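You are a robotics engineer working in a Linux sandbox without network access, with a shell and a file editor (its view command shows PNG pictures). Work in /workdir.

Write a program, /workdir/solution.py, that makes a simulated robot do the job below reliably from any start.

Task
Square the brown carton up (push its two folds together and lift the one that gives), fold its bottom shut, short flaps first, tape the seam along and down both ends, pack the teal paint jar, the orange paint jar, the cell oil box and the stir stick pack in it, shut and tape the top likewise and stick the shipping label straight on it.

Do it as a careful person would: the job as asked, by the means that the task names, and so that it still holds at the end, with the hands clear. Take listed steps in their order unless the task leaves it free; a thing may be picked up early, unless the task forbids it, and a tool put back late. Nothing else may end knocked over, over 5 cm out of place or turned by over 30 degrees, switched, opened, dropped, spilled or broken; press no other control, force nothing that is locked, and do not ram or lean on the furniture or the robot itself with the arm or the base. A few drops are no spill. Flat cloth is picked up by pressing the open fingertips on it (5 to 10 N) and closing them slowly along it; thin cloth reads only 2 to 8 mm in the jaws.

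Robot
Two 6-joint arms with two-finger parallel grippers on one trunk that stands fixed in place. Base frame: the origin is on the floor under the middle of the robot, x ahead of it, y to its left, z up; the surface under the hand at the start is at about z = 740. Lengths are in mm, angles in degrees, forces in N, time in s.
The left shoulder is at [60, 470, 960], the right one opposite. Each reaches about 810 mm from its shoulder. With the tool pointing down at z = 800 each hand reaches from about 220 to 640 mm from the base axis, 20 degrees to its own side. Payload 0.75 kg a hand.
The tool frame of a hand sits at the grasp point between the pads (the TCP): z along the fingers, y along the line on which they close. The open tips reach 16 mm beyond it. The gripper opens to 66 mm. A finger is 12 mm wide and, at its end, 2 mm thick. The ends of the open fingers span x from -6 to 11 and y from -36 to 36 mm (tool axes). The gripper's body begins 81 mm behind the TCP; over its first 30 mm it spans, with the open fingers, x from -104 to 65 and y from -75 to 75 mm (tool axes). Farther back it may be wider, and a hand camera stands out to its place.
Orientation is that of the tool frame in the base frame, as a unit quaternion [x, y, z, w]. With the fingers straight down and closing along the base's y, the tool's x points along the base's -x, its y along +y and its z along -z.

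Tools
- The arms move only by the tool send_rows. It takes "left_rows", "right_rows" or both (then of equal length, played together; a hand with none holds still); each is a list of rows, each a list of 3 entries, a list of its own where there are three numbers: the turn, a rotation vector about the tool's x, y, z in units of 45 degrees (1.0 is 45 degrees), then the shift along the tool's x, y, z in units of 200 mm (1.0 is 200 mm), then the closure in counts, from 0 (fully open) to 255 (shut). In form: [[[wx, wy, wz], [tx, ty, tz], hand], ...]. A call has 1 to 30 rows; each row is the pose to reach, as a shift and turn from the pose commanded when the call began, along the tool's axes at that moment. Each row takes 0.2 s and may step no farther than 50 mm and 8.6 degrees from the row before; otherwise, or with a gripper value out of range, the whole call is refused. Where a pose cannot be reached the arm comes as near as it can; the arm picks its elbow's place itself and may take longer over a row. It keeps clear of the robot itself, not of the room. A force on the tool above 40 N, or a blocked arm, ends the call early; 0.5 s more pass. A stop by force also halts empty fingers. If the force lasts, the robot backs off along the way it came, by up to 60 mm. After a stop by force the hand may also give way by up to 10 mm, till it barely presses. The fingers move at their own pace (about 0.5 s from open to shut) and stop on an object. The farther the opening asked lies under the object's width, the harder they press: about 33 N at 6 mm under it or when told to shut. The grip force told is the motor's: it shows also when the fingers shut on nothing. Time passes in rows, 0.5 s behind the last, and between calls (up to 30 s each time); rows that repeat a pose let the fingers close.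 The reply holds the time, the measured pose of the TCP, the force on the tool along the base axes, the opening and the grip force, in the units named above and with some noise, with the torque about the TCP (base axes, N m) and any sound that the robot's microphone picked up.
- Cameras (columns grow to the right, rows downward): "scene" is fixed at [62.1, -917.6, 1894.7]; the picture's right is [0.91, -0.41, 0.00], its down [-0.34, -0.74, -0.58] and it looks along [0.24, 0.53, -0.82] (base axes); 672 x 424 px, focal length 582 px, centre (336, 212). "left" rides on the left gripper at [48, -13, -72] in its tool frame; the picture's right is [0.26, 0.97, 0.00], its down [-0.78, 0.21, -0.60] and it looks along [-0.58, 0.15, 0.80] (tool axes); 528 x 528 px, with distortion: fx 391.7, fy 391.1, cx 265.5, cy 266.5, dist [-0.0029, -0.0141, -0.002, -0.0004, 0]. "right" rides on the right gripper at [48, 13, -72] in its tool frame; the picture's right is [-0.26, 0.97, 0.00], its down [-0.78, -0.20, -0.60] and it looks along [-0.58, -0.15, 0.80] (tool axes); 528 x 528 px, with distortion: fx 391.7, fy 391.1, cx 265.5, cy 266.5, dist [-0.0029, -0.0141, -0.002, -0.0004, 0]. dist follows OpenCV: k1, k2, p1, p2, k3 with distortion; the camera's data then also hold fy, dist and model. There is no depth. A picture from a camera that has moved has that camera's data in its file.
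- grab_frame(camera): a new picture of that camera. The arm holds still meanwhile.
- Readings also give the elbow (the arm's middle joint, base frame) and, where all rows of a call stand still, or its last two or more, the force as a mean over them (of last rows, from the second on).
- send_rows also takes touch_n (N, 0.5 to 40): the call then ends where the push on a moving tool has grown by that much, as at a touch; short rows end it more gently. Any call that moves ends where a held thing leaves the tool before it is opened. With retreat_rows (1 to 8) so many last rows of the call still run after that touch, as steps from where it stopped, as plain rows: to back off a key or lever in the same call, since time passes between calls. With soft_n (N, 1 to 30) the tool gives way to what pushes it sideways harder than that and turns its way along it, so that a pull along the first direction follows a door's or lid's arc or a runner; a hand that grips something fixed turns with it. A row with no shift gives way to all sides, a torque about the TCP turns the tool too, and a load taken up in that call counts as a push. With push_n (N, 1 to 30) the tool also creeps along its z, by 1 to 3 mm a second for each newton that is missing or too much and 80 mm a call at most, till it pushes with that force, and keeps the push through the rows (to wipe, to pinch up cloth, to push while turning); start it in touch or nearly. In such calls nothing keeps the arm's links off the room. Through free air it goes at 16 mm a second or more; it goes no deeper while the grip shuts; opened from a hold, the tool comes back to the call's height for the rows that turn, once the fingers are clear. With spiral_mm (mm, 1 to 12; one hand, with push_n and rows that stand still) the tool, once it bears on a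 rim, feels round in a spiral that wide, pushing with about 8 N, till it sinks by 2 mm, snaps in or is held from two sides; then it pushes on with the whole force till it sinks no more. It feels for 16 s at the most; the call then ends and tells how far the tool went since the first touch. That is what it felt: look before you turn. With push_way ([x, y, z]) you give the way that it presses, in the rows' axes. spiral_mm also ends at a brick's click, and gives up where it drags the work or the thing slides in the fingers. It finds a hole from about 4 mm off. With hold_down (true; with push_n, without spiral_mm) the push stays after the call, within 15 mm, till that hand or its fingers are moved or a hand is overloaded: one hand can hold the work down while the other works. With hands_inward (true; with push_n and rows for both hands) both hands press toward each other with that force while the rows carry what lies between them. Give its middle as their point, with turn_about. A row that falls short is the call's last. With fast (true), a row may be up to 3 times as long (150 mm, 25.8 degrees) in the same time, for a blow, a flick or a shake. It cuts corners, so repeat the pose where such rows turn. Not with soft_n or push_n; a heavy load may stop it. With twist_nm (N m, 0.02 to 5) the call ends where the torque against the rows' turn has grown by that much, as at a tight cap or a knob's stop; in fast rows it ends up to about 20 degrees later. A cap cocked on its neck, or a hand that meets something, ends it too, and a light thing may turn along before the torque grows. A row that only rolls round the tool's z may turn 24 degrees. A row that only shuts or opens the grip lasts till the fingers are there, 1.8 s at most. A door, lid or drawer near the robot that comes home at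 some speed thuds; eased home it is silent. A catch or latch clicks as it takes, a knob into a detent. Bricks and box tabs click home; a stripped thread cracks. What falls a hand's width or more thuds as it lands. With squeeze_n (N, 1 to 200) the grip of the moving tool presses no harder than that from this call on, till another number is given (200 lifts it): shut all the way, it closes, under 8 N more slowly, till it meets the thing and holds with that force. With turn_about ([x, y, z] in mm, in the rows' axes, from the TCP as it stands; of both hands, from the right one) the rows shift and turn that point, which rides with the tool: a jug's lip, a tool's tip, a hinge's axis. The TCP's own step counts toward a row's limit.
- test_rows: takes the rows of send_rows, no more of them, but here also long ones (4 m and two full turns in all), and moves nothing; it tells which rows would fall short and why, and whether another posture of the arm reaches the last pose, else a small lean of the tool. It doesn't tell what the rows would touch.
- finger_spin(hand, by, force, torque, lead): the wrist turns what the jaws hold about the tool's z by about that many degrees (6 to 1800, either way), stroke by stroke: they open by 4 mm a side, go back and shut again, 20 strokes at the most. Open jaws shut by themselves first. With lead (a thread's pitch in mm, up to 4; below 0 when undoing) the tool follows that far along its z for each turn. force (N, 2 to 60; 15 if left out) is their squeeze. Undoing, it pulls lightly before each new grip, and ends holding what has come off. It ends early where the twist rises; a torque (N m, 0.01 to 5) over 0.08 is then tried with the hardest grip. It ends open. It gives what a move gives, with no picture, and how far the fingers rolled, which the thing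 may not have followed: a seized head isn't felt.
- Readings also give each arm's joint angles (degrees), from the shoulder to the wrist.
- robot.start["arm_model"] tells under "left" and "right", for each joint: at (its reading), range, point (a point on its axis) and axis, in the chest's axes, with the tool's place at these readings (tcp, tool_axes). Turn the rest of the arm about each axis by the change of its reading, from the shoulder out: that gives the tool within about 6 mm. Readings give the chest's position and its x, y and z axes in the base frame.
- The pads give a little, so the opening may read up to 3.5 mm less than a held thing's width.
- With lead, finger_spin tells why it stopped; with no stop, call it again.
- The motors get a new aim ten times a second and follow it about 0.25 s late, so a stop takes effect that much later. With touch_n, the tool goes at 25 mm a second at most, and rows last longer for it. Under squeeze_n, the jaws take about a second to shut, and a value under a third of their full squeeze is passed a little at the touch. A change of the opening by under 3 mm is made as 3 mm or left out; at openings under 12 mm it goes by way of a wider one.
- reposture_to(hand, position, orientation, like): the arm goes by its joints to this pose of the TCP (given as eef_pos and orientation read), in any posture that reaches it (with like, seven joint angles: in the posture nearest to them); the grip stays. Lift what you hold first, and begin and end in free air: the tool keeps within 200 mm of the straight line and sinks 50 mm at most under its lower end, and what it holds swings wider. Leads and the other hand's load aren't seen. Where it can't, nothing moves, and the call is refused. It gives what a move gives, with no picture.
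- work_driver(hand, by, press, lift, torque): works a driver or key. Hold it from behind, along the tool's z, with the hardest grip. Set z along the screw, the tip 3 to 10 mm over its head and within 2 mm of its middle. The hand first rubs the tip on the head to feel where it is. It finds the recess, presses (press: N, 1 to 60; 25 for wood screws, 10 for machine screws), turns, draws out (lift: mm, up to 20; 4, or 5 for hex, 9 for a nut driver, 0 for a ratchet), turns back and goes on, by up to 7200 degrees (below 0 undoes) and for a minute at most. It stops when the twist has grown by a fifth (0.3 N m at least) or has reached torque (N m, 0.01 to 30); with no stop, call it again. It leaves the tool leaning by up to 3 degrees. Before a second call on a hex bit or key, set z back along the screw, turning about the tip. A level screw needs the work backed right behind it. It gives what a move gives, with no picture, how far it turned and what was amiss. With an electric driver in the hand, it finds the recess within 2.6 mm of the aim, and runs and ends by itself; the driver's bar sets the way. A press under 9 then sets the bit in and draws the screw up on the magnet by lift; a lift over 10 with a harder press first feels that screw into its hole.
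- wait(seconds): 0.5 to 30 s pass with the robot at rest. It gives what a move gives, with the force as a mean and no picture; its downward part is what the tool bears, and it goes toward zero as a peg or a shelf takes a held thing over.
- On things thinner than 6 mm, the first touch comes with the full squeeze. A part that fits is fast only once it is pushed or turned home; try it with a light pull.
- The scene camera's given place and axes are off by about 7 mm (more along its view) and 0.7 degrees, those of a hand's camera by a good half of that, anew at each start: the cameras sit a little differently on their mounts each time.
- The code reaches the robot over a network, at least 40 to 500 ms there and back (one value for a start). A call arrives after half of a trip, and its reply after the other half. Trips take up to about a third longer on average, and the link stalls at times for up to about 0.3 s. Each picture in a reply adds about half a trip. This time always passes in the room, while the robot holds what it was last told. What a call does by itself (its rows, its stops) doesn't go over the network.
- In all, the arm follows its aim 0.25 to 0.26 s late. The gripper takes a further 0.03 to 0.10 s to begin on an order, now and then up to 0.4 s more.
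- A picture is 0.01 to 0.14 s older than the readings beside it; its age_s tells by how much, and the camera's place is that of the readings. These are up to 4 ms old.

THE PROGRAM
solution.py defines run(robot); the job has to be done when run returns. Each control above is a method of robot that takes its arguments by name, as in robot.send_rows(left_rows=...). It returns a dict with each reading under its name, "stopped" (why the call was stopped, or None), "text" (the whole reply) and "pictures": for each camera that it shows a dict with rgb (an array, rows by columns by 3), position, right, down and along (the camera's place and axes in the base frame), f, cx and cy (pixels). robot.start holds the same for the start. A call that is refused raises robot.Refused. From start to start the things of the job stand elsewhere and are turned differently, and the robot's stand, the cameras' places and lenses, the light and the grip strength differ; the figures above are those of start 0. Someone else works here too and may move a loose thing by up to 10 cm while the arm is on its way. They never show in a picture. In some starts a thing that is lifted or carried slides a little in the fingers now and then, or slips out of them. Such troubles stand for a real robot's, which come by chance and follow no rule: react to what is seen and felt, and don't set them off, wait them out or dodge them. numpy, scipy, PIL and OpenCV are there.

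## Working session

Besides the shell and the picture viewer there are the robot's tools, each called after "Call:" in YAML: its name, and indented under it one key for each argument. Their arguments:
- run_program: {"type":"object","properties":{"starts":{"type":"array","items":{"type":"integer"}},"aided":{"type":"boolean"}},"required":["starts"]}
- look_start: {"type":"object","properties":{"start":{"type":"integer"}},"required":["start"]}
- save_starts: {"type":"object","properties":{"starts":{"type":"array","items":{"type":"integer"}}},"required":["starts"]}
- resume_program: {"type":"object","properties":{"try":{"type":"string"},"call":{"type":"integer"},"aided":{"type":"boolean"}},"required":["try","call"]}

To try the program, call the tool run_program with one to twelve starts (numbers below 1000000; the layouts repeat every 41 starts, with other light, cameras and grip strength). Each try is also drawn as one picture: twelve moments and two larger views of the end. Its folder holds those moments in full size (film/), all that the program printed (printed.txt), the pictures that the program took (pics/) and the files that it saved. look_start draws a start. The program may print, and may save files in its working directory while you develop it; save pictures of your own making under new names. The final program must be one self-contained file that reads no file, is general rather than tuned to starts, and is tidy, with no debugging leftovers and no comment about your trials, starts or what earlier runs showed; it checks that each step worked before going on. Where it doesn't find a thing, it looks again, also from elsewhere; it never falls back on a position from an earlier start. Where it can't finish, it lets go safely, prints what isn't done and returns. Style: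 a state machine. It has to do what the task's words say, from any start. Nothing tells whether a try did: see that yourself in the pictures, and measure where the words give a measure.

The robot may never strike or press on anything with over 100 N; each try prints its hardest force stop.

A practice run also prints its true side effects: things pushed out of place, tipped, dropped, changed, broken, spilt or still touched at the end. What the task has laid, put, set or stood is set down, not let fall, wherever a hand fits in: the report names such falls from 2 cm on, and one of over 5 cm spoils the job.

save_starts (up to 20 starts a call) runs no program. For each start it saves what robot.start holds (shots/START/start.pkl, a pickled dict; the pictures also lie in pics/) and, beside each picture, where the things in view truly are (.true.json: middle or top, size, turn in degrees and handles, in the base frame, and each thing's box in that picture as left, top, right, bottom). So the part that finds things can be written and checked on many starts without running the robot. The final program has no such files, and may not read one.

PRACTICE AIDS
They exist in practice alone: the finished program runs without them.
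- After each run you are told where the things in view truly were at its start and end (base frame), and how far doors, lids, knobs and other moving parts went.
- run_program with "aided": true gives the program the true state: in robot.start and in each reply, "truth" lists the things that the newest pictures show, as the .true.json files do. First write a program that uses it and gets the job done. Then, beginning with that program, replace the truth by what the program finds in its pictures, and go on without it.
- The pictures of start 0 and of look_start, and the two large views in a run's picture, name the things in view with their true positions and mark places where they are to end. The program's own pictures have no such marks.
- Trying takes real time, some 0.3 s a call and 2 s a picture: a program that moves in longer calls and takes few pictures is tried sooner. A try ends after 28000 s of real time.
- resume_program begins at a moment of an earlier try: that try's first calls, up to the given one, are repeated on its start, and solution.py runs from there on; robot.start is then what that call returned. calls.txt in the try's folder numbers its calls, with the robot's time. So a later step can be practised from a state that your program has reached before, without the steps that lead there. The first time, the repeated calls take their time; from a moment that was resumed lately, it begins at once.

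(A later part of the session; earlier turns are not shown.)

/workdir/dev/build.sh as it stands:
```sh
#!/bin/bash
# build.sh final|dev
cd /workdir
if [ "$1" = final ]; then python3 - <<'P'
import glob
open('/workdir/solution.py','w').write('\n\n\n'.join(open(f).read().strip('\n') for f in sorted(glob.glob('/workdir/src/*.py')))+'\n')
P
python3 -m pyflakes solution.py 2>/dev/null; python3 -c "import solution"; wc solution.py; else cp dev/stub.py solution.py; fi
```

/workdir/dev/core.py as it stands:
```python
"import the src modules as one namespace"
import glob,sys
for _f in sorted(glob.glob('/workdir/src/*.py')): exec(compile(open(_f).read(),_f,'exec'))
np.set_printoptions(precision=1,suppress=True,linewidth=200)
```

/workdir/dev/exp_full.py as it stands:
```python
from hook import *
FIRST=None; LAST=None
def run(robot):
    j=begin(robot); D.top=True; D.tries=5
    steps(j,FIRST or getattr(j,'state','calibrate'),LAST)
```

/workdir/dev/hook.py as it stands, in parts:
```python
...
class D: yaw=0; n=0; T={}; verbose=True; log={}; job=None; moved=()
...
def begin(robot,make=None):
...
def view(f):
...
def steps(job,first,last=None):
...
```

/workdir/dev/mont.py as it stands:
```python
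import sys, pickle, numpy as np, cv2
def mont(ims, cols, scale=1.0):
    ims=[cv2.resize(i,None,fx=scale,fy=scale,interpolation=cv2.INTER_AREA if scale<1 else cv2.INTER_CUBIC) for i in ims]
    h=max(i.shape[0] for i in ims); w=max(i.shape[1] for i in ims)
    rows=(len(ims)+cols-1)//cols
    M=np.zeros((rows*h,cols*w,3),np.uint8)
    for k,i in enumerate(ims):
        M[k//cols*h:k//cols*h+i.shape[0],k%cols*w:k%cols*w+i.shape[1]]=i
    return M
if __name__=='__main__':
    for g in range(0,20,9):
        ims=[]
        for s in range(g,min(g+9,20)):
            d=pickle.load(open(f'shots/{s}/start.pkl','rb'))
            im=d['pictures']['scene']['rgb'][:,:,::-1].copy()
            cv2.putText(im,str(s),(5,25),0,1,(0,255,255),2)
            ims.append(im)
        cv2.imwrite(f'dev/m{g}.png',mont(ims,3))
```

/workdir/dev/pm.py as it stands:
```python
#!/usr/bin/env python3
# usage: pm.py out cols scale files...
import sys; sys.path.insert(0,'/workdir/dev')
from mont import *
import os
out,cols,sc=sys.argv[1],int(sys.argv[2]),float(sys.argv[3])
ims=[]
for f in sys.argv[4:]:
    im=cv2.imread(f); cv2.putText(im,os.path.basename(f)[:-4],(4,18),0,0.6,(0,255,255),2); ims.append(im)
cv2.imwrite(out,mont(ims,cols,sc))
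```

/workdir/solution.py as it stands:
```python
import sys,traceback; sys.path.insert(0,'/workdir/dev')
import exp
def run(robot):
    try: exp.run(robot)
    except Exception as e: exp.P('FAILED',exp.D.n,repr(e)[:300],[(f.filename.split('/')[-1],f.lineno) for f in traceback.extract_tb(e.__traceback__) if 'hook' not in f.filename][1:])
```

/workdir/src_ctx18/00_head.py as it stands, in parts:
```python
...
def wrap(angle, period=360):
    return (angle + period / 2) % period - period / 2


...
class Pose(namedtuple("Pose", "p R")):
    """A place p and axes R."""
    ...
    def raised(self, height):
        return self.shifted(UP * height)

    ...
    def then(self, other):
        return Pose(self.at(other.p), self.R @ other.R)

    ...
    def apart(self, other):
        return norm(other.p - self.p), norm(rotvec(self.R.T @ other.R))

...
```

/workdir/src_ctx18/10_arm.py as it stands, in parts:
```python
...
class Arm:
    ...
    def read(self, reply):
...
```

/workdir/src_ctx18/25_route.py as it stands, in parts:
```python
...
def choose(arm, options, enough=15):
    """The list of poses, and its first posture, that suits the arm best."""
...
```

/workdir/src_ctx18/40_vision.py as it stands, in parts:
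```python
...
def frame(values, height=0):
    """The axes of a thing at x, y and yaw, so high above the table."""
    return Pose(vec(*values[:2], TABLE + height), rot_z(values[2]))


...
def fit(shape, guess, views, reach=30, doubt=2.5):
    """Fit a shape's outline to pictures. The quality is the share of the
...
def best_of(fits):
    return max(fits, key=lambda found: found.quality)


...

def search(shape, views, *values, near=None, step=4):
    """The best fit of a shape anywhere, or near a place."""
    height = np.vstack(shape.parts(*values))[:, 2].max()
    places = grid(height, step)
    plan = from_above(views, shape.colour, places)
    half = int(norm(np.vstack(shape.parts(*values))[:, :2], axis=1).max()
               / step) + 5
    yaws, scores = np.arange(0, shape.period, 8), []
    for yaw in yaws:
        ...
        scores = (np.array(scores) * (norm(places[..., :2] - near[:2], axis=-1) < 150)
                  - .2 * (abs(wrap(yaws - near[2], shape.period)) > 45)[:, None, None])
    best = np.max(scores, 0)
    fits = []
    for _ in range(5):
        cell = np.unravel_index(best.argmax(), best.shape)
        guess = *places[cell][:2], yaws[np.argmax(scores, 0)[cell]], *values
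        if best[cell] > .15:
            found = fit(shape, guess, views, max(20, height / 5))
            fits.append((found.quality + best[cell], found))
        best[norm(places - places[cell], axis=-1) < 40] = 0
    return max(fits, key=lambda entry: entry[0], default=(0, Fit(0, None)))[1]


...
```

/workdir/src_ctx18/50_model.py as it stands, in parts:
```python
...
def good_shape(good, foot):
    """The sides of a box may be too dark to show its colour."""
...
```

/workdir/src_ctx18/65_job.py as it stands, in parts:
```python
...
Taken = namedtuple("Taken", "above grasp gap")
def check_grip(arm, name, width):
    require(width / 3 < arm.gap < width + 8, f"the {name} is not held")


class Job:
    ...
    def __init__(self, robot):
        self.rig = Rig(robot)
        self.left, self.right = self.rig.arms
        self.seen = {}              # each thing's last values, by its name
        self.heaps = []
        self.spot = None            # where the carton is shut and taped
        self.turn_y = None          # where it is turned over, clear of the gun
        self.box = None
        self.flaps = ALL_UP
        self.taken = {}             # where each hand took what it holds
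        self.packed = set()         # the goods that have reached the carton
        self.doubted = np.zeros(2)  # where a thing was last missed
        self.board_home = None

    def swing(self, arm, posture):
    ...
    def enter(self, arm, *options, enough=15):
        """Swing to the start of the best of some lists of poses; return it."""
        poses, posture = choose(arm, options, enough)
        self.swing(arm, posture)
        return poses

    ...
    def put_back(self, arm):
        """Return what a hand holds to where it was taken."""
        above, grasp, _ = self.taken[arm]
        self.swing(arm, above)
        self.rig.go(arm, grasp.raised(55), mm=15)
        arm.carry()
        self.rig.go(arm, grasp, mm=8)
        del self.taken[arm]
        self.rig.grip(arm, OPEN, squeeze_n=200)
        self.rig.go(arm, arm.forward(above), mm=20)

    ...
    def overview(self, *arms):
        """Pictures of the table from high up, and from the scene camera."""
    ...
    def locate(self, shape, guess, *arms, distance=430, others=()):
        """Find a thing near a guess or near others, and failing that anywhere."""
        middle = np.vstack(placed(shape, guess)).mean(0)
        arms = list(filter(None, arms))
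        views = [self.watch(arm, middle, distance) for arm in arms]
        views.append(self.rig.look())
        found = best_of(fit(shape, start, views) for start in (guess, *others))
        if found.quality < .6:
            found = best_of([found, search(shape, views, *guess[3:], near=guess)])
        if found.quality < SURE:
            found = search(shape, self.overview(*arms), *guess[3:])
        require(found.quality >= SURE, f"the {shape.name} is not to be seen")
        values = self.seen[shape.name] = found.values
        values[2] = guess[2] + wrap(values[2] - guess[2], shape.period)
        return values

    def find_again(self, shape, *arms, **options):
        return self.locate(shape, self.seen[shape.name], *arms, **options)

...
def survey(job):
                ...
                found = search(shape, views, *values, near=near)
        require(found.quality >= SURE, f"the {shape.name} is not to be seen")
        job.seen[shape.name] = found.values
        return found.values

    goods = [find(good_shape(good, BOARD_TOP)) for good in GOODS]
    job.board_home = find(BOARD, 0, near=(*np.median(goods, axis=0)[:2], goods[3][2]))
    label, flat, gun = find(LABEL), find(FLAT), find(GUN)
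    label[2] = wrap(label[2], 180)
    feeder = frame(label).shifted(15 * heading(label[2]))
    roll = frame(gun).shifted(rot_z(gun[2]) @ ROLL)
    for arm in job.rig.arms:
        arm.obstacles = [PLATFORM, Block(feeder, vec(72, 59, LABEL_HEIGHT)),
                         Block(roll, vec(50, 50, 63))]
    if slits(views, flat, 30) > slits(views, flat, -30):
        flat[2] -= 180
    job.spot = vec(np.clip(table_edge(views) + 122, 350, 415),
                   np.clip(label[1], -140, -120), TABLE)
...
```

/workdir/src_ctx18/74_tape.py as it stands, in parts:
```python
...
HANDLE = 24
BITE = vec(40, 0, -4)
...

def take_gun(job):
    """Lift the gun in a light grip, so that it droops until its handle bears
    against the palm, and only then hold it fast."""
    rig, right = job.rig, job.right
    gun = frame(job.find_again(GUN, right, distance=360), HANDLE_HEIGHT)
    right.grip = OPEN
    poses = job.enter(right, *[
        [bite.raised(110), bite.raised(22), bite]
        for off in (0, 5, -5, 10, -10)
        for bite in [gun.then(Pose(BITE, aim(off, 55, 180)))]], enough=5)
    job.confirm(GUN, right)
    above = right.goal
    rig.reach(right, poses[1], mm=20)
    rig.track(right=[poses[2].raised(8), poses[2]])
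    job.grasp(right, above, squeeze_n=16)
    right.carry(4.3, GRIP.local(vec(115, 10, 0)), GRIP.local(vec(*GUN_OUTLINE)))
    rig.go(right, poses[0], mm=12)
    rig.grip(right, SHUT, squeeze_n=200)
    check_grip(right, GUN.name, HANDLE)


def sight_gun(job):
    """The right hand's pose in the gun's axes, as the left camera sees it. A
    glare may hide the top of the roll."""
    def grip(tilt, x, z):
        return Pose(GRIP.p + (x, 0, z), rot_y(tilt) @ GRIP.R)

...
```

View /workdir/dev/a.png

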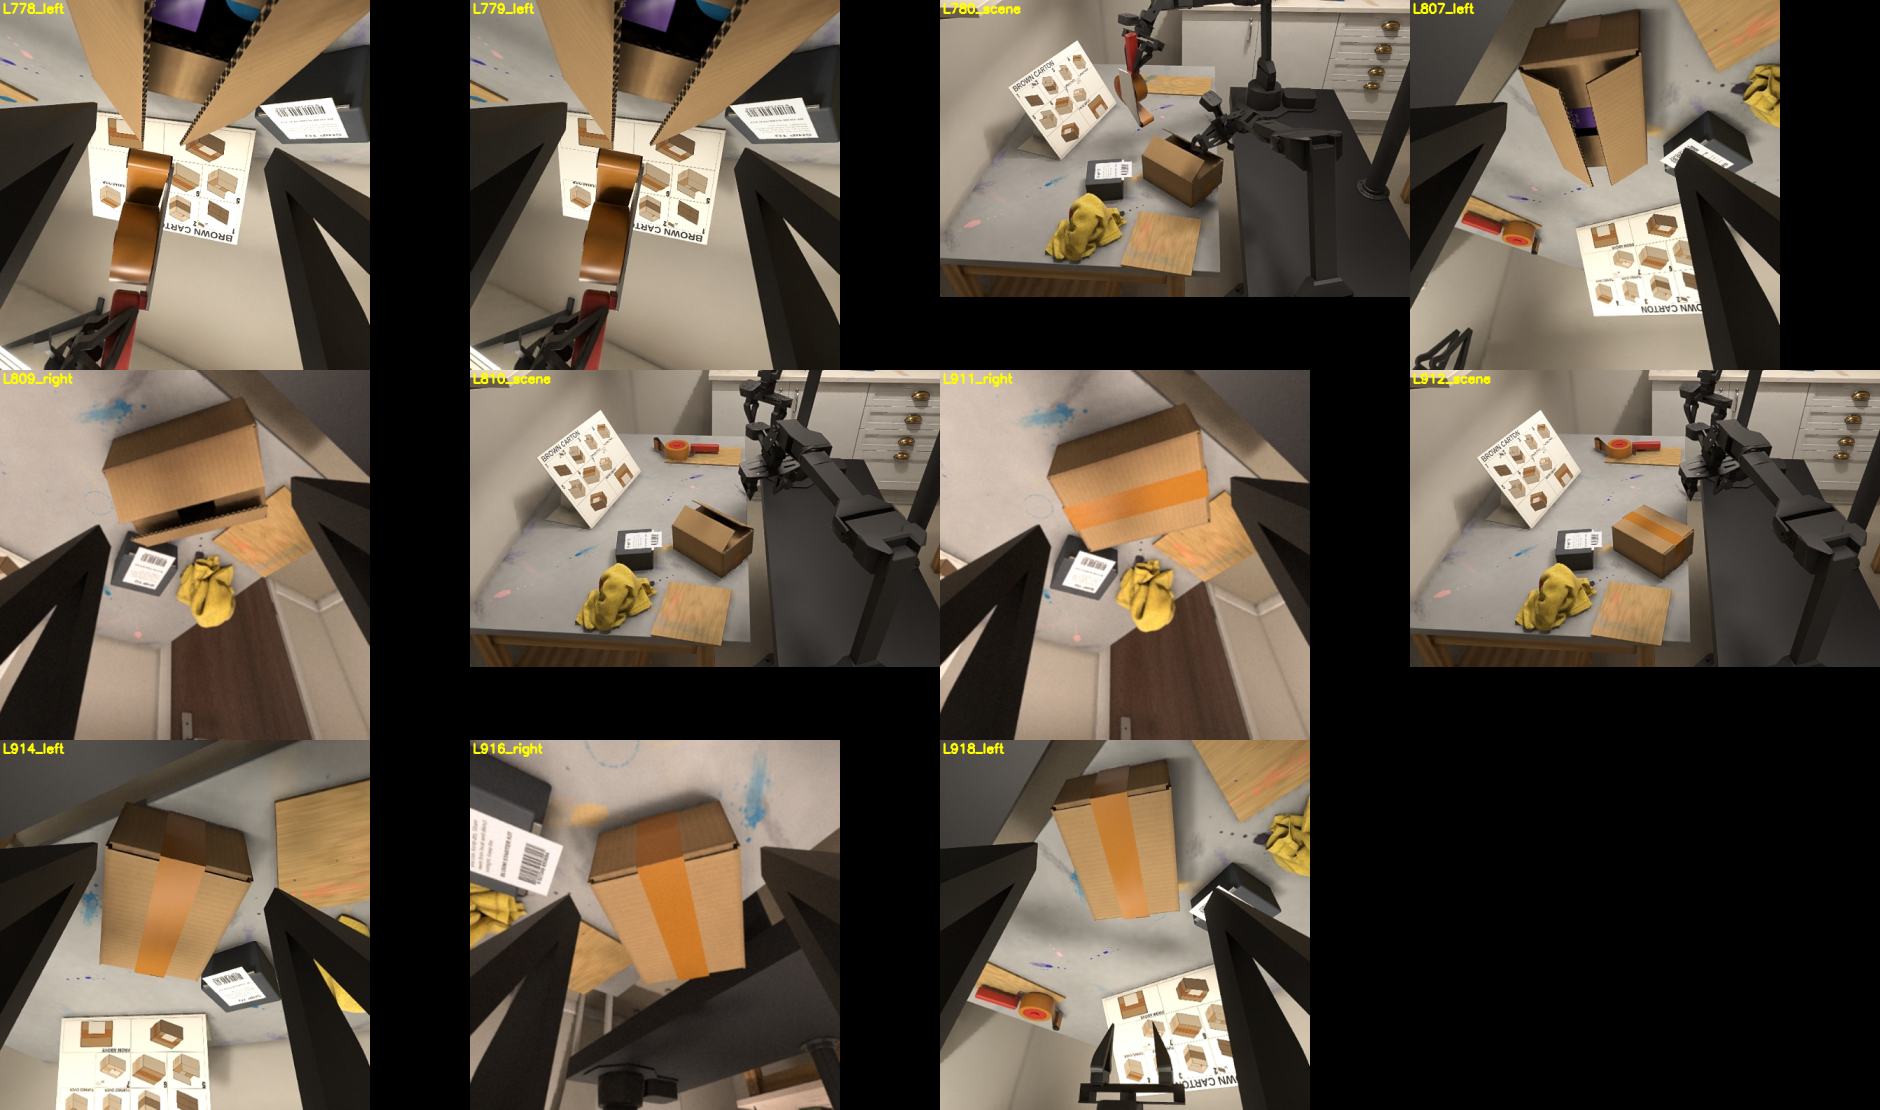

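```bash
cd /workdir && python - <<'E'
def sub(f,a,b):
    p='/workdir/src/'+f; s=open(p).read()
    assert s.count(a)==1,a
    open(p,'w').write(s.replace(a,b))
sub('40_vision.py','def search(shape, views, *values, near=None, step=4):','def search(shape, views, *values, near=None, step=4, **options):')
sub('40_vision.py','found = fit(shape, guess, views, max(20, height / 5))','found = fit(shape, guess, views, max(20, height / 5), **options)')
sub('65_job.py','''            found = search(shape, self.overview(*arms), *guess[3:])
''','''            views += self.overview(*arms)
            found = search(shape, views, *guess[3:], doubt=7)
''')
sub('65_job.py','''        self.board_home = None
''','''        self.board_home = self.gun_home = None
''')
sub('65_job.py','''        self.taken = {}             # where each hand took what it holds
''','''        self.taken = {}             # where each hand has to return what it holds
''')
sub('65_job.py','''        """Return what a hand holds to where it was taken."""''','''        """Return what a hand holds to its place."""''')
sub('65_job.py','''    label[2] = wrap(label[2], 180)
''','''    label[2], job.gun_home = wrap(label[2], 180), gun
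''')
sub('74_tape.py','''def take_gun(job):
''','''def gun_ways(values):
    """The right hand's options to come down on the handle."""
    gun = frame(values, HANDLE_HEIGHT)
    return [[bite.raised(110), bite.raised(22), bite] for off in (0, 5, -5, 10, -10)
            for bite in [gun.then(Pose(BITE, aim(off, 55, 180)))]]


def take_gun(job):
''')
sub('74_tape.py','''    gun = frame(job.find_again(GUN, right, distance=360), HANDLE_HEIGHT)
    right.grip = OPEN
    poses = job.enter(right, *[
        [bite.raised(110), bite.raised(22), bite]
        for off in (0, 5, -5, 10, -10)
        for bite in [gun.then(Pose(BITE, aim(off, 55, 180)))]], enough=5)
''','''    gun = job.find_again(GUN, right, distance=360)
    right.grip = OPEN
    poses = job.enter(right, *gun_ways(gun), enough=5)
''')
sub('74_tape.py','''    rig.grip(right, SHUT, squeeze_n=200)
    check_grip(right, GUN.name, HANDLE)

''','''    rig.grip(right, SHUT, squeeze_n=200)
    check_grip(right, GUN.name, HANDLE)
    if max(frame(gun).apart(frame(job.gun_home))) > 20:
        poses, above = choose(right, gun_ways(job.gun_home), 5)
        job.taken[right] = Taken(above, poses[2], right.gap)
        job.seen[GUN.name] = job.gun_home

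''')
E
cat src/25_route.py; cd dev; cat > t4.py <<'E'
from hook import *
V=[view(f'/workdir/runs/149_start270/{n}.png') for n in ('L612_left','L613_scene','L615_left','L617_left','L619_scene')]
sh=good_shape(GOODS[2],0)
for d in (2.5,3,4,7): print(d,search(sh,V,doubt=d),search(sh,V[:2],doubt=d).quality)
E
python t4.py
```

```text
# ---------------------------------------------------------------- routes

HAND_POINTS = np.array(
    [(x, y, z) for x, half, depths in (
        (-22, 75, (-81, -111)), (22, 75, (-81, -111)), (65, 28, (-81, -111)),
        (-104, 25, (-81, -130)), (-63, 25, (-81, -130)),
        (-32, 42, (-140, -220)), (32, 42, (-140, -220)), (0, 36, (16,)))
     for y in (-half, half) for z in depths], float)
BODY_POINTS = HAND_POINTS[HAND_POINTS[:, 2] < 0]


def headroom(arm, q, heaps):
    """How far the hand and what it holds stay above the platform, the things
    on the table, the leaflet behind them, and heaps (centre, radius)."""
    points = arm.forward(q).at(np.vstack([HAND_POINTS, *arm.held]))
    floor = np.maximum(TABLE + np.where(points[:, 0] < 215, 97, 80),
                       TABLE + 2 * (points[:, 0] - 610))
    for centre, radius in heaps:
        outside = np.maximum(0, norm((points - centre)[:, :2], axis=1) - radius)
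        floor = np.maximum(floor, centre[2] - 3 * outside)
    return (points[:, 2] - floor).min()


def branches(arm, poses):
    """(margin, first posture) for the ways to run through the poses."""
    dense = spread([[poses[0]] + list(poses)], 25, 6)[0]
    swept = np.vstack([pose.at(BODY_POINTS) for pose in dense])
    room = min(block.clearance(swept) for block in arm.obstacles)
    found = []
    for q in arm.postures(poses[0]):
        path = arm.follow(q, dense)
        if path and room > 0:
            found.append((min(min(arm.margin(x), abs(x[4]) + 3,
                                  x[2] - CRANK - 5, room) for x in path), q))
    return found


def ease(arm, *options):
    """The margin with which an arm can run through the best list of poses."""
    return max([margin for poses in options
                for margin, _ in branches(arm, poses)], default=-1)


def choose(arm, options, enough=15):
    """The list of poses, and its first posture, that suits the arm best."""
    rated = [(min(margin, enough) - .02 * np.abs(q - arm.goal).sum() - .3 * i,
              i, q) for i, poses in enumerate(options)
             for margin, q in branches(arm, poses)]
    if not rated:
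        raise Trouble(f"out of the {arm.name} arm's reach")
    _, i, q = max(rated, key=lambda entry: entry[0])
    return options[i], q


def route(arm, goal, heaps):
    """Postures by which the arm swings to the goal and keeps its headroom."""
    def lifted(q, by):
        return q + vec(0, -.55, -.3, 0, 0, 0) * by

    need = min(10, headroom(arm, arm.goal, heaps) - 8,
               headroom(arm, goal, heaps) - 8)
    middle = (arm.goal + goal) / 2
    ways = [[]] + [[lifted(middle, by)] for by in (10, 20, 35)] + [
        [lifted(arm.goal, by), lifted(goal, by)] for by in (10, 20, 35, 50)]
    for way in ways:
        stops = [arm.goal] + way + [goal]
        if all(headroom(arm, q, heaps) >= need and arm.margin(q) >= 0
               for a, b in zip(stops, stops[1:])
               for q in np.linspace(a, b, 12)):
            return stops[1:]
    raise Trouble(f"no free way for the {arm.name} arm")


2.5 Fit(quality=np.float64(0.0), values=array([307.2, -61. ,   8.6])) 0.0
3 Fit(quality=np.float64(0.6041666666666666), values=array([328.9, -77.9, 102.8])) 0.84
4 Fit(quality=np.float64(0.9137931034482759), values=array([307.2, -61. ,   8.6])) 0.8163265306122449
7 Fit(quality=np.float64(0.9137931034482759), values=array([307.2, -61. ,   8.6])) 0.8163265306122449
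```

```bash
cd /workdir && python - <<'E'
def sub(f,a,b):
    p='/workdir/src/'+f; s=open(p).read()
    assert s.count(a)==1,a
    open(p,'w').write(s.replace(a,b))
sub('65_job.py','''            found = best_of([found, search(shape, views, *guess[3:], near=guess)])
''','''            found = best_of([
                found, search(shape, views, *guess[3:], near=guess, doubt=4)])
''')
E
grep -n "def apart" -A4 src/00_head.py; grep -E '== tape top|== pack cell' runs/149_start{320,251,270}/log.txt | head -12
cat > dev/exp.py <<'E'
from hook import *
def run(robot):
    j=begin(robot); D.top=True; D.tries=5
    if j.gun_home is None: j.gun_home=j.seen[GUN.name]
    steps(j,j.state,'stick label' if 'tape' in j.state else 'pack stir sticks')
E
```

```text
118:    def apart(self, other):
119-        return norm(other.p - self.p), norm(rotvec(self.R.T @ other.R))
120-
121-    def toward(self, other, share):
122-        return Pose(self.p + share * (other.p - self.p),
runs/149_start320/log.txt:== pack cell oil @559
runs/149_start320/log.txt:== tape top @770
runs/149_start320/log.txt:== tape top @847
runs/149_start251/log.txt:== pack cell oil @540
runs/149_start251/log.txt:== tape top @754
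runs/149_start251/log.txt:== tape top @805
runs/149_start251/log.txt:== tape top @828
runs/149_start270/log.txt:== pack cell oil @569
runs/149_start270/log.txt:== pack cell oil @610
runs/149_start270/log.txt:== pack cell oil @621
runs/149_start270/log.txt:== pack cell oil @632
runs/149_start270/log.txt:== pack cell oil @643
```

Call:
resume_program:
  try: "149_start270"
  call: 610
  aided: true

```text
start 270: the program ran to its end; ended at 1354 s after 141 calls; force stops 0; side effects: order board was pushed out of place; picture: runs/150_start270/film.png
truly, at the start (base frame, mm): brown carton middle [377.0, -308.0, 742.0], turned -54.0 degrees; teal paint jar middle [311.0, 23.0, 769.0], turned 81.0 degrees; brown carton inside top [341.0, -335.0, 818.0], turned -54.0 degrees; orange paint jar middle [327.0, 121.0, 769.0], turned 81.0 degrees; cell oil box middle [407.0, -8.0, 766.0], turned 81.0 degrees; stir stick pack middle [424.0, 94.0, 761.0], turned 81.0 degrees; shipping label middle [552.0, -142.0, 815.0], turned -98.0 degrees; brown carton back bottom flap middle [394.0, -482.0, 751.0], turned to 0.0 degrees (shut 90.0, open 0.0); brown carton front bottom flap middle [305.0, -361.0, 742.0], turned to 0.0 degrees (shut 90.0, open 0.0); brown carton left bottom flap middle [291.0, -334.0, 748.0], turned to 0.0 degrees (shut 90.0, open 0.0); brown carton back wall middle [465.0, -429.0, 751.0], turned to 178.0 degrees (shut 90.0, open 0.0); brown carton left wall middle [359.0, -284.0, 748.0], turned to 2.0 degrees (shut 90.0, open 0.0); brown carton back top flap middle [537.0, -377.0, 751.0], turned to 0.0 degrees (shut 90.0, open 0.0); brown carton front top flap middle [449.0, -256.0, 742.0], turned to 0.0 degrees (shut 90.0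, open 0.0); brown carton left top flap middle [428.0, -234.0, 748.0], turned to 0.0 degrees (shut 90.0, open 0.0); order board middle [373.0, 63.0, 744.0], turned 81.0 degrees
truly, at the end (base frame, mm): brown carton middle [439.0, -213.0, 792.0], turned -86.0 degrees; teal paint jar middle [406.0, -232.0, 767.0], turned 81.0 degrees; orange paint jar middle [333.0, -235.0, 767.0], turned -100.0 degrees; cell oil box middle [328.0, -226.0, 805.0], turned -86.0 degrees; stir stick pack middle [378.0, -176.0, 761.0], turned -177.0 degrees; shipping label middle [552.0, -142.0, 815.0], turned -98.0 degrees; brown carton back top flap middle [285.0, -225.0, 881.0], turned to -0.2 degrees (shut 90.0, open 0.0); brown carton front top flap middle [439.0, -213.0, 881.0], turned to 0.2 degrees (shut 90.0, open 0.0); brown carton right top flap middle [370.0, -325.0, 877.0], turned to 0.1 degrees (shut 90.0, open 0.0); brown carton left top flap middle [354.0, -112.0, 877.0], turned to 0.3 degrees (shut 90.0, open 0.0); brown carton back wall middle [285.0, -224.0, 792.0], turned to 90.4 degrees (shut 90.0, open 0.0); brown carton right wall middle [369.0, -325.0, 792.0], turned to 89.6 degrees (shut 90.0, open 0.0); brown carton left wall middle [354.0, -112.0, 792.0], turned to 89.6 degrees (shut 90.0, open 0.0); brown carton right bottom flap middle [367.0, -287.0, 746.0], turned to 90.1 degrees (shut 90.0, open 0.0); brown carton back bottom flap middle [324.0, -222.0, 742.0], turned to 90.4 degrees (shut 90.0, open 0.0); brown carton front bottom flap middle [401.0, -216.0, 742.0], turned to 90.4 degrees (shut 90.0, open 0.0)
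truly, parts that move: brown carton back bottom flap turns from 90 (shut) to 0 (open) degrees: 0 at the start, -16.4 to 90.8 on the way, 90.4 at the end; brown carton front bottom flap turns from 90 (shut) to 0 (open) degrees: 0 at the start, -2.4 to 90.7 on the way, 90.4 at the end; brown carton left bottom flap turns from 90 (shut) to 0 (open) degrees: 0 at the start, 0 to 160.3 on the way, 90.5 at the end; brown carton back wall turns from 90 (shut) to 0 (open) degrees: 178 at the start, 45 to 178 on the way, 90.4 at the end; brown carton left wall turns from 90 (shut) to 0 (open) degrees: 2 at the start, 2 to 135 on the way, 89.6 at the end; brown carton back top flap turns from 90 (shut) to 0 (open) degrees: 0 at the start, -0.6 to 4.8 on the way, -0.2 at the end; brown carton front top flap turns from 90 (shut) to 0 (open) degrees: 0 at the start, -0.9 to 4.7 on the way, 0.2 at the end; brown carton left top flap turns from 90 (shut) to 0 (open) degrees: 0 at the start, 0 to 0.4 on the way, 0.3 at the end
```

Call:
resume_program:
  try: "149_start320"
  call: 847
  aided: true

```text
start 320: the program ran to its end; ended at 1841 s after 135 calls; force stops 0; side effects: order board was pushed out of place; picture: runs/151_start320/film.png
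truly, at the start (base frame, mm): teal paint jar middle [302.0, 136.0, 769.0], turned 14.0 degrees; brown carton inside top [437.0, -316.0, 818.0], turned 1.0 degrees; orange paint jar middle [399.0, 160.0, 769.0], turned 14.0 degrees; cell oil box middle [312.0, 35.0, 766.0], turned 14.0 degrees; stir stick pack middle [412.0, 60.0, 761.0], turned 14.0 degrees; shipping label middle [578.0, -34.0, 815.0], turned -101.0 degrees; brown carton left bottom flap middle [407.0, -356.0, 748.0], turned to 0.0 degrees (shut 90.0, open 0.0); brown carton front bottom flap middle [437.0, -360.0, 742.0], turned to 0.0 degrees (shut 90.0, open 0.0); order board middle [364.0, 95.0, 744.0], turned 14.0 degrees; brown carton left wall middle [406.0, -271.0, 748.0], turned to 2.0 degrees (shut 90.0, open 0.0); brown carton back bottom flap middle [587.0, -358.0, 751.0], turned to 0.0 degrees (shut 90.0, open 0.0); brown carton back wall middle [586.0, -269.0, 751.0], turned to 178.0 degrees (shut 90.0, open 0.0); brown carton left top flap middle [405.0, -186.0, 748.0], turned to 0.0 degrees (shut 90.0, open 0.0); brown carton front top flap middle [435.0, -182.0, 742.0], turned to 0.0 degrees (shut 90.0, open 0.0); red tape gun middle [449.0, -695.0, 777.0], turned 23.0 degrees; brown carton back top flap middle [585.0, -181.0, 751.0], turned to 0.0 degrees (shut 90.0, open 0.0)
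truly, at the end (base frame, mm): brown carton middle [404.0, -97.0, 792.0], turned -36.0 degrees; shipping label middle [379.0, -133.0, 846.0], turned -127.0 degrees; brown carton front top flap middle [381.0, -128.0, 843.0], turned to 90.5 degrees (shut 90.0, open 0.0); brown carton right top flap middle [415.0, -201.0, 836.0], turned to 94.2 degrees (shut 90.0, open 0.0); brown carton back top flap middle [339.0, -192.0, 843.0], turned to 90.5 degrees (shut 90.0, open 0.0); brown carton left top flap middle [305.0, -119.0, 837.0], turned to 93.4 degrees (shut 90.0, open 0.0); brown carton right wall middle [447.0, -223.0, 792.0], turned to 88.7 degrees (shut 90.0, open 0.0); brown carton back wall middle [316.0, -223.0, 792.0], turned to 91.3 degrees (shut 90.0, open 0.0); label feeder middle [604.0, -39.0, 777.0], turned -101.0 degrees; order board middle [367.0, 146.0, 744.0], turned 14.0 degrees; rumpled yellow t-shirt middle [607.0, 183.0, 776.0], its own corners (two of the hem, then the upper outer ends) [[607.0, 263.0, 742.0], [618.0, 190.0, 742.0], [515.0, 136.0, 741.0], [690.0, 238.0, 741.0]], the middle of its top edge [594.0, 101.0, 745.0], 19% lying open
truly, parts that move: brown carton left bottom flap turns from 90 (shut) to 0 (open) degrees: 0 at the start, 0 to 161 on the way, 89.7 at the end; brown carton front bottom flap turns from 90 (shut) to 0 (open) degrees: 0 at the start, -2.1 to 90.5 on the way, 90 at the end; brown carton left wall turns from 90 (shut) to 0 (open) degrees: 2 at the start, 2 to 135 on the way, 88.7 at the end; brown carton back bottom flap turns from 90 (shut) to 0 (open) degrees: 0 at the start, -17.8 to 90.6 on the way, 90 at the end; brown carton back wall turns from 90 (shut) to 0 (open) degrees: 178 at the start, 45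 to 178 on the way, 91.3 at the end; brown carton left top flap turns from 90 (shut) to 0 (open) degrees: 0 at the start, 0 to 157.7 on the way, 93.4 at the end; brown carton front top flap turns from 90 (shut) to 0 (open) degrees: 0 at the start, -1.7 to 90.6 on the way, 90.5 at the end; brown carton back top flap turns from 90 (shut) to 0 (open) degrees: 0 at the start, -0.6 to 90.5 on the way, 90.5 at the end
```

```bash
cd /workdir; grep -E 'TROUBLE|loc|==' runs/150_start270/log.txt | cut -c1-110 | head -16; grep -E 'TROUBLE|loc.*tape g|==' runs/151_start320/log.txt | cut -c1-110; F=($(ls runs/151_start320/L*_scene.png)); python dev/pm.py dev/a.png 3 .7 ${F[0]} ${F[3]} ${F[-1]}
```

```text
== pack cell oil @610
  loc #613 cell o q0,86,0,0,0 [307 -61 9] d[-1 2 0] 
  loc #618 carton q83 [361 -219 95 1 2 2]  W89 B:94,-,-,90 T:0,0,0,1
  loc #633 carton q82 [364 -264 95 1 1 2]  W89 B:93,-,-,90
  loc #636 cell o q90 [307 -62 9] d[-1 2 0] 
  loc #658 cell o q92 [346 -56 5] d[-1 0 0] 
== pack stir sticks @679
  loc #683 stir s q88 [424 180 78] d[0 0 0] 
  loc #688 carton q81 [364 -264 95 1 1 2]  W89 B:92,-,-,90
  loc #704 carton q87 [360 -219 94 1 1 2]  W89 B:91,-,-,90
  loc #707 stir s q88 [424 180 78] d[0 0 0] 
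  loc #729 stir s q92 [345 -11 4] d[0 0 0] 
== tape top @847
  loc #863 tape g q0,17,17,0,0,0,91,0,0,0,0 [539 -546 61] d[-6 4 0] 
== stick label @938
```

View /workdir/runs/151_start320/film.png

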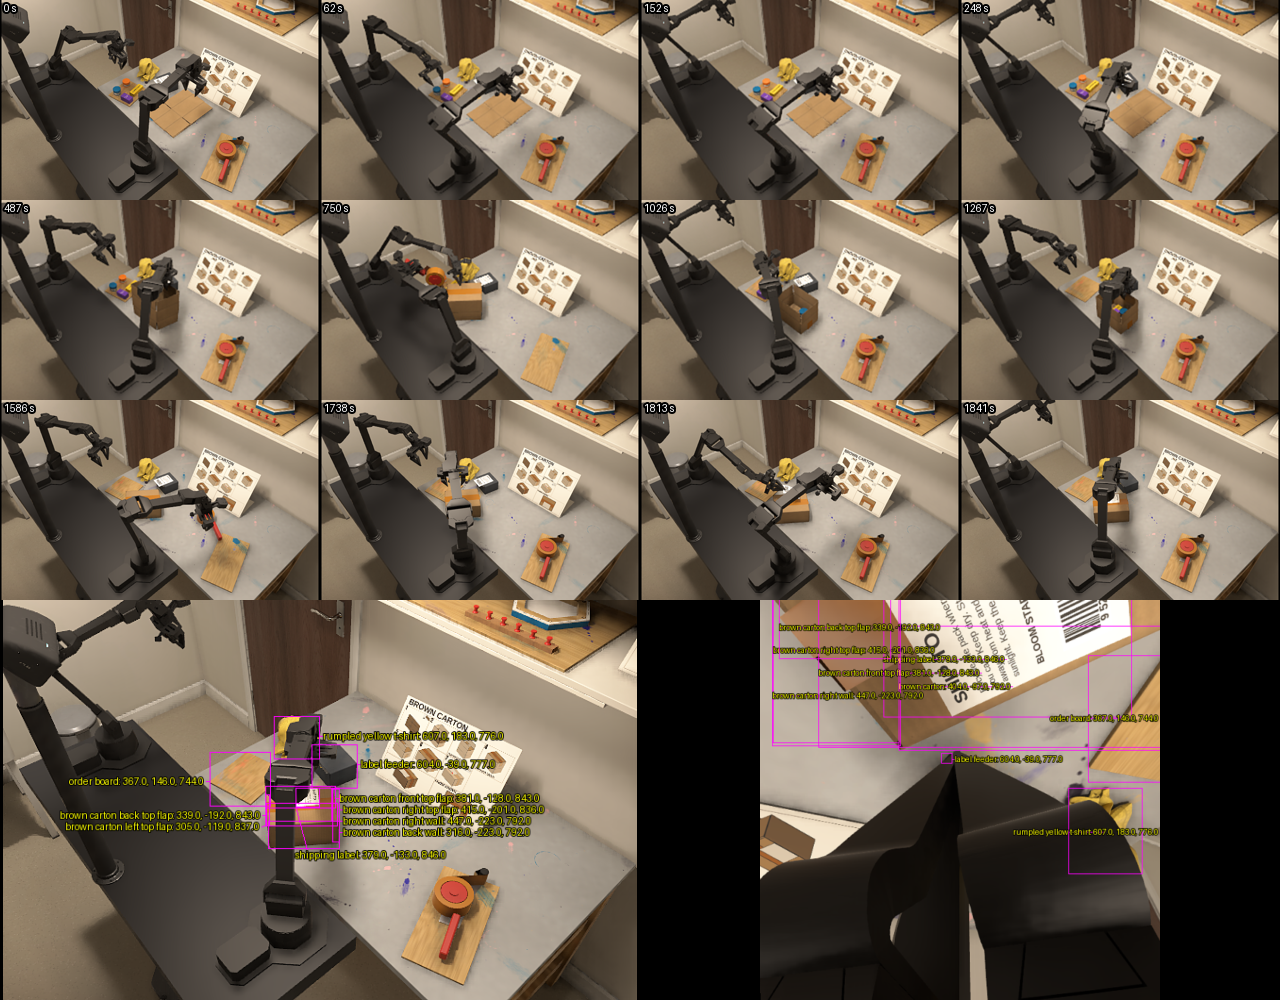

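```bash
cd /workdir && cp dev/exp_full.py dev/exp.py && cp -r src src_ctx19 && (cd dev && timeout 500 python dry2.py | grep -c FAIL); dev/build.sh final && awk 'length>88' solution.py | wc -l && python -c "
import ast,re
s=open('solution.py').read()
t=ast.parse(s)
names=[n.name for n in ast.walk(t) if isinstance(n,(ast.FunctionDef,ast.ClassDef))]
for n in t.body:
    if isinstance(n,ast.Assign):
        for x in ast.walk(n.targets[0]):
            if isinstance(x,ast.Name): names.append(x.id)
for n in names:
    if len(re.findall(r'\b'+n+r'\b',s))<2: print('unused',n)
import solution
"; cp solution.py dev/final_152.py
```

```text
1
  2566  13182 106071 solution.py
0
```

Call:
run_program:
  starts: [328,329,330,331,332,333,334,335,336,337,361,362]

```text
start 328: the program ran to its end; ended at 1728 s after 957 calls; force stops 0; side effects: none; picture: runs/152_start328/film.png
truly, at the start (base frame, mm): brown carton middle [357.0, -263.0, 742.0], turned -83.0 degrees; teal paint jar middle [441.0, 78.0, 769.0], turned -94.0 degrees; brown carton inside top [313.0, -268.0, 818.0], turned -83.0 degrees; orange paint jar middle [434.0, -21.0, 769.0], turned -94.0 degrees; cell oil box middle [343.0, 101.0, 766.0], turned -94.0 degrees; stir stick pack middle [335.0, -2.0, 761.0], turned -94.0 degrees; shipping label middle [558.0, -1.0, 815.0], turned -111.0 degrees; order board middle [382.0, 33.0, 744.0], turned -94.0 degrees; brown carton left wall middle [354.0, -233.0, 748.0], turned to 2.0 degrees (shut 90.0, open 0.0); brown carton left bottom flap middle [269.0, -243.0, 748.0], turned to 0.0 degrees (shut 90.0, open 0.0); brown carton front bottom flap middle [269.0, -274.0, 742.0], turned to 0.0 degrees (shut 90.0, open 0.0); brown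 carton left top flap middle [438.0, -223.0, 748.0], turned to 0.0 degrees (shut 90.0, open 0.0); brown carton front top flap middle [446.0, -252.0, 742.0], turned to 0.0 degrees (shut 90.0, open 0.0); brown carton back wall middle [376.0, -412.0, 751.0], turned to 178.0 degrees (shut 90.0, open 0.0); brown carton back bottom flap middle [288.0, -423.0, 751.0], turned to 0.0 degrees (shut 90.0, open 0.0); brown carton back top flap middle [464.0, -401.0, 751.0], turned to 0.0 degrees (shut 90.0, open 0.0)
truly, at the end (base frame, mm): brown carton middle [408.0, -165.0, 792.0], turned -39.0 degrees; shipping label middle [383.0, -201.0, 845.0], turned -131.0 degrees; brown carton right top flap middle [414.0, -270.0, 837.0], turned to 92.8 degrees (shut 90.0, open 0.0); brown carton back top flap middle [338.0, -257.0, 843.0], turned to 90.4 degrees (shut 90.0, open 0.0); brown carton back wall middle [314.0, -287.0, 792.0], turned to 91.6 degrees (shut 90.0, open 0.0); brown carton right wall middle [444.0, -294.0, 792.0], turned to 88.4 degrees (shut 90.0, open 0.0); brown carton front top flap middle [384.0, -195.0, 843.0], turned to 90.4 degrees (shut 90.0, open 0.0); brown carton left top flap middle [308.0, -182.0, 838.0], turned to 91.1 degrees (shut 90.0, open 0.0); red tape gun middle [468.0, -673.0, 777.0], turned -6.0 degrees; tape gun board middle [464.0, -681.0, 744.0], turned -98.0 degrees
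truly, parts that move: brown carton left wall turns from 90 (shut) to 0 (open) degrees: 2 at the start, 2 to 135 on the way, 88.4 at the end; brown carton left bottom flap turns from 90 (shut) to 0 (open) degrees: 0 at the start, 0 to 159.1 on the way, 89.7 at the end; brown carton front bottom flap turns from 90 (shut) to 0 (open) degrees: 0 at the start, -2.1 to 90.5 on the way, 90 at the end; brown carton left top flap turns from 90 (shut) to 0 (open) degrees: 0 at the start, 0 to 158.6 on the way, 91.1 at the end; brown carton front top flap turns from 90 (shut) to 0 (open) degrees: 0 at the start, -1.6 to 90.4 on the way, 90.4 at the end; brown carton back wall turns from 90 (shut) to 0 (open) degrees: 178 at the start, 45 to 178 on the way, 91.6 at the end; brown carton back bottom flap turns from 90 (shut) to 0 (open) degrees: 0 at the start, -18.7 to 90.6 on the way, 90 at the end; brown carton back top flap turns from 90 (shut) to 0 (open) degrees: 0 at the start, -1.6 to 90.4 on the way, 90.4 at the end

start 329: the program ran to its end; ended at 1904 s after 907 calls; force stops 0; side effects: none; picture: runs/152_start329/film.png
truly, at the start (base frame, mm): brown carton middle [378.0, -191.0, 742.0], turned -88.0 degrees; teal paint jar middle [322.0, 143.0, 769.0], turned 5.0 degrees; brown carton inside top [334.0, -192.0, 818.0], turned -88.0 degrees; orange paint jar middle [421.0, 152.0, 769.0], turned 5.0 degrees; cell oil box middle [316.0, 42.0, 766.0], turned 5.0 degrees; stir stick pack middle [419.0, 51.0, 761.0], turned 5.0 degrees; shipping label middle [580.0, 50.0, 815.0], turned -115.0 degrees; brown carton back wall middle [383.0, -341.0, 751.0], turned to 178.0 degrees (shut 90.0, open 0.0); brown carton back top flap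 middle [472.0, -338.0, 751.0], turned to 0.0 degrees (shut 90.0, open 0.0); order board middle [376.0, 92.0, 744.0], turned 5.0 degrees; brown carton right wall middle [384.0, -371.0, 744.0], turned to 2.0 degrees (shut 90.0, open 0.0); brown carton left wall middle [378.0, -161.0, 748.0], turned to 2.0 degrees (shut 90.0, open 0.0); brown carton back bottom flap middle [294.0, -344.0, 751.0], turned to 0.0 degrees (shut 90.0, open 0.0); brown carton right top flap middle [469.0, -368.0, 744.0], turned to -0.0 degrees (shut 90.0, open 0.0); brown carton front top flap middle [467.0, -188.0, 742.0], turned to 0.0 degrees (shut 90.0, open 0.0); brown carton left top flap middle [462.0, -158.0, 748.0], turned to 0.0 degrees (shut 90.0, open 0.0)
truly, at the end (base frame, mm): brown carton middle [406.0, -100.0, 792.0], turned -39.0 degrees; shipping label middle [380.0, -135.0, 845.0], turned -129.0 degrees; brown carton right top flap middle [412.0, -203.0, 835.0], turned to 96.0 degrees (shut 90.0, open 0.0); brown carton back top flap middle [334.0, -190.0, 843.0], turned to 90.6 degrees (shut 90.0, open 0.0); brown carton right wall middle [441.0, -227.0, 792.0], turned to 89.8 degrees (shut 90.0, open 0.0); red tape gun middle [476.0, -649.0, 777.0], turned -4.0 degrees; brown carton back wall middle [310.0, -220.0, 792.0], turned to 90.2 degrees (shut 90.0, open 0.0); brown carton front top flap middle [382.0, -130.0, 843.0], turned to 90.7 degrees (shut 90.0, open 0.0); tape gun board middle [471.0, -657.0, 744.0], turned -96.0 degrees
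truly, parts that move: brown carton back wall turns from 90 (shut) to 0 (open) degrees: 178 at the start, 45 to 178 on the way, 90.2 at the end; brown carton back top flap turns from 90 (shut) to 0 (open) degrees: 0 at the start, -0.8 to 90.7 on the way, 90.6 at the end; brown carton right wall turns from 90 (shut) to 0 (open) degrees: 2 at the start, 2 to 135 on the way, 89.8 at the end; brown carton left wall turns from 90 (shut) to 0 (open) degrees: 2 at the start, 2 to 135 on the way, 89.8 at the end; brown carton back bottom flap turns from 90 (shut) to 0 (open) degrees: 0 at the start, -18.2 to 90.8 on the way, 90 at the end; brown carton right top flap turns from 90 (shut) to 0 (open) degrees: -0 at the start, -0 to 167.2 on the way, 96 at the end; brown carton front top flap turns from 90 (shut) to 0 (open) degrees: 0 at the start, -2 to 90.8 on the way, 90.7 at the end; brown carton left top flap turns from 90 (shut) to 0 (open) degrees: 0 at the start, 0 to 158.5 on the way, 95.7 at the end

start 330: the program ran to its end; ended at 1775 s after 924 calls; force stops 0; side effects: none; picture: runs/152_start330/film.png
truly, at the start (base frame, mm): brown carton middle [387.0, -225.0, 742.0], turned -72.0 degrees; teal paint jar middle [300.0, 44.0, 769.0], turned 67.0 degrees; brown carton inside top [345.0, -238.0, 818.0], turned -72.0 degrees; orange paint jar middle [339.0, 136.0, 769.0], turned 67.0 degrees; cell oil box middle [386.0, -9.0, 766.0], turned 67.0 degrees; stir stick pack middle [426.0, 85.0, 761.0], turned 67.0 degrees; shipping label middle [581.0, -27.0, 815.0], turned -116.0 degrees; brown carton back bottom flap middle [349.0, -395.0, 751.0], turned to 0.0 degrees (shut 90.0, open 0.0); brown carton back wall middle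 [433.0, -367.0, 751.0], turned to 178.0 degrees (shut 90.0, open 0.0); order board middle [370.0, 68.0, 744.0], turned 67.0 degrees; brown carton front bottom flap middle [303.0, -252.0, 742.0], turned to 0.0 degrees (shut 90.0, open 0.0); brown carton left bottom flap middle [297.0, -222.0, 748.0], turned to 0.0 degrees (shut 90.0, open 0.0); brown carton left wall middle [378.0, -196.0, 748.0], turned to 2.0 degrees (shut 90.0, open 0.0); brown carton back top flap middle [518.0, -340.0, 751.0], turned to 0.0 degrees (shut 90.0, open 0.0); brown carton front top flap middle [472.0, -197.0, 742.0], turned to 0.0 degrees (shut 90.0, open 0.0); brown carton left top flap middle [459.0, -170.0, 748.0], turned to 0.0 degrees (shut 90.0, open 0.0)
truly, at the end (base frame, mm): brown carton middle [410.0, -154.0, 792.0], turned -39.0 degrees; shipping label middle [382.0, -186.0, 845.0], turned -129.0 degrees; brown carton back top flap middle [338.0, -245.0, 843.0], turned to 90.5 degrees (shut 90.0, open 0.0); brown carton back wall middle [315.0, -274.0, 792.0], turned to 90.6 degrees (shut 90.0, open 0.0); brown carton front top flap middle [386.0, -183.0, 843.0], turned to 90.6 degrees (shut 90.0, open 0.0); brown carton left top flap middle [309.0, -171.0, 836.0], turned to 94.4 degrees (shut 90.0, open 0.0); red tape gun middle [446.0, -710.0, 777.0], turned 3.0 degrees
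truly, parts that move: brown carton back bottom flap turns from 90 (shut) to 0 (open) degrees: 0 at the start, -21.1 to 90.7 on the way, 90 at the end; brown carton back wall turns from 90 (shut) to 0 (open) degrees: 178 at the start, 45 to 178 on the way, 90.6 at the end; brown carton front bottom flap turns from 90 (shut) to 0 (open) degrees: 0 at the start, -2.2 to 90.7 on the way, 90 at the end; brown carton left bottom flap turns from 90 (shut) to 0 (open) degrees: 0 at the start, 0 to 159.2 on the way, 89.7 at the end; brown carton left wall turns from 90 (shut) to 0 (open) degrees: 2 at the start, 2 to 135 on the way, 89.4 at the end; brown carton back top flap turns from 90 (shut) to 0 (open) degrees: 0 at the start, -1.2 to 90.6 on the way, 90.5 at the end; brown carton front top flap turns from 90 (shut) to 0 (open) degrees: 0 at the start, -2.2 to 90.7 on the way, 90.6 at the end; brown carton left top flap turns from 90 (shut) to 0 (open) degrees: 0 at the start, 0 to 159.3 on the way, 94.4 at the end

start 331: the program ran to its end; ended at 1631 s after 967 calls; force stops 0; side effects: none; picture: runs/152_start331/film.png
truly, at the start (base frame, mm): brown carton middle [421.0, -201.0, 742.0], turned -100.0 degrees; teal paint jar middle [379.0, 29.0, 769.0], turned 82.0 degrees; brown carton inside top [377.0, -193.0, 818.0], turned -100.0 degrees; orange paint jar middle [392.0, 128.0, 769.0], turned 82.0 degrees; cell oil box middle [476.0, 0.0, 766.0], turned 82.0 degrees; stir stick pack middle [490.0, 102.0, 761.0], turned 82.0 degrees; shipping label middle [611.0, 68.0, 815.0], turned -93.0 degrees; brown carton left bottom flap middle [343.0, -156.0, 748.0], turned to 0.0 degrees (shut 90.0, open 0.0); brown carton front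 bottom flap middle [334.0, -185.0, 742.0], turned to 0.0 degrees (shut 90.0, open 0.0); order board middle [440.0, 71.0, 744.0], turned 82.0 degrees; brown carton left wall middle [426.0, -171.0, 748.0], turned to 2.0 degrees (shut 90.0, open 0.0); brown carton back bottom flap middle [307.0, -332.0, 751.0], turned to 0.0 degrees (shut 90.0, open 0.0); brown carton back wall middle [394.0, -348.0, 751.0], turned to 178.0 degrees (shut 90.0, open 0.0); brown carton left top flap middle [510.0, -187.0, 748.0], turned to 0.0 degrees (shut 90.0, open 0.0); brown carton front top flap middle [508.0, -217.0, 742.0], turned to 0.0 degrees (shut 90.0, open 0.0); brown carton back top flap middle [481.0, -364.0, 751.0], turned to 0.0 degrees (shut 90.0, open 0.0)
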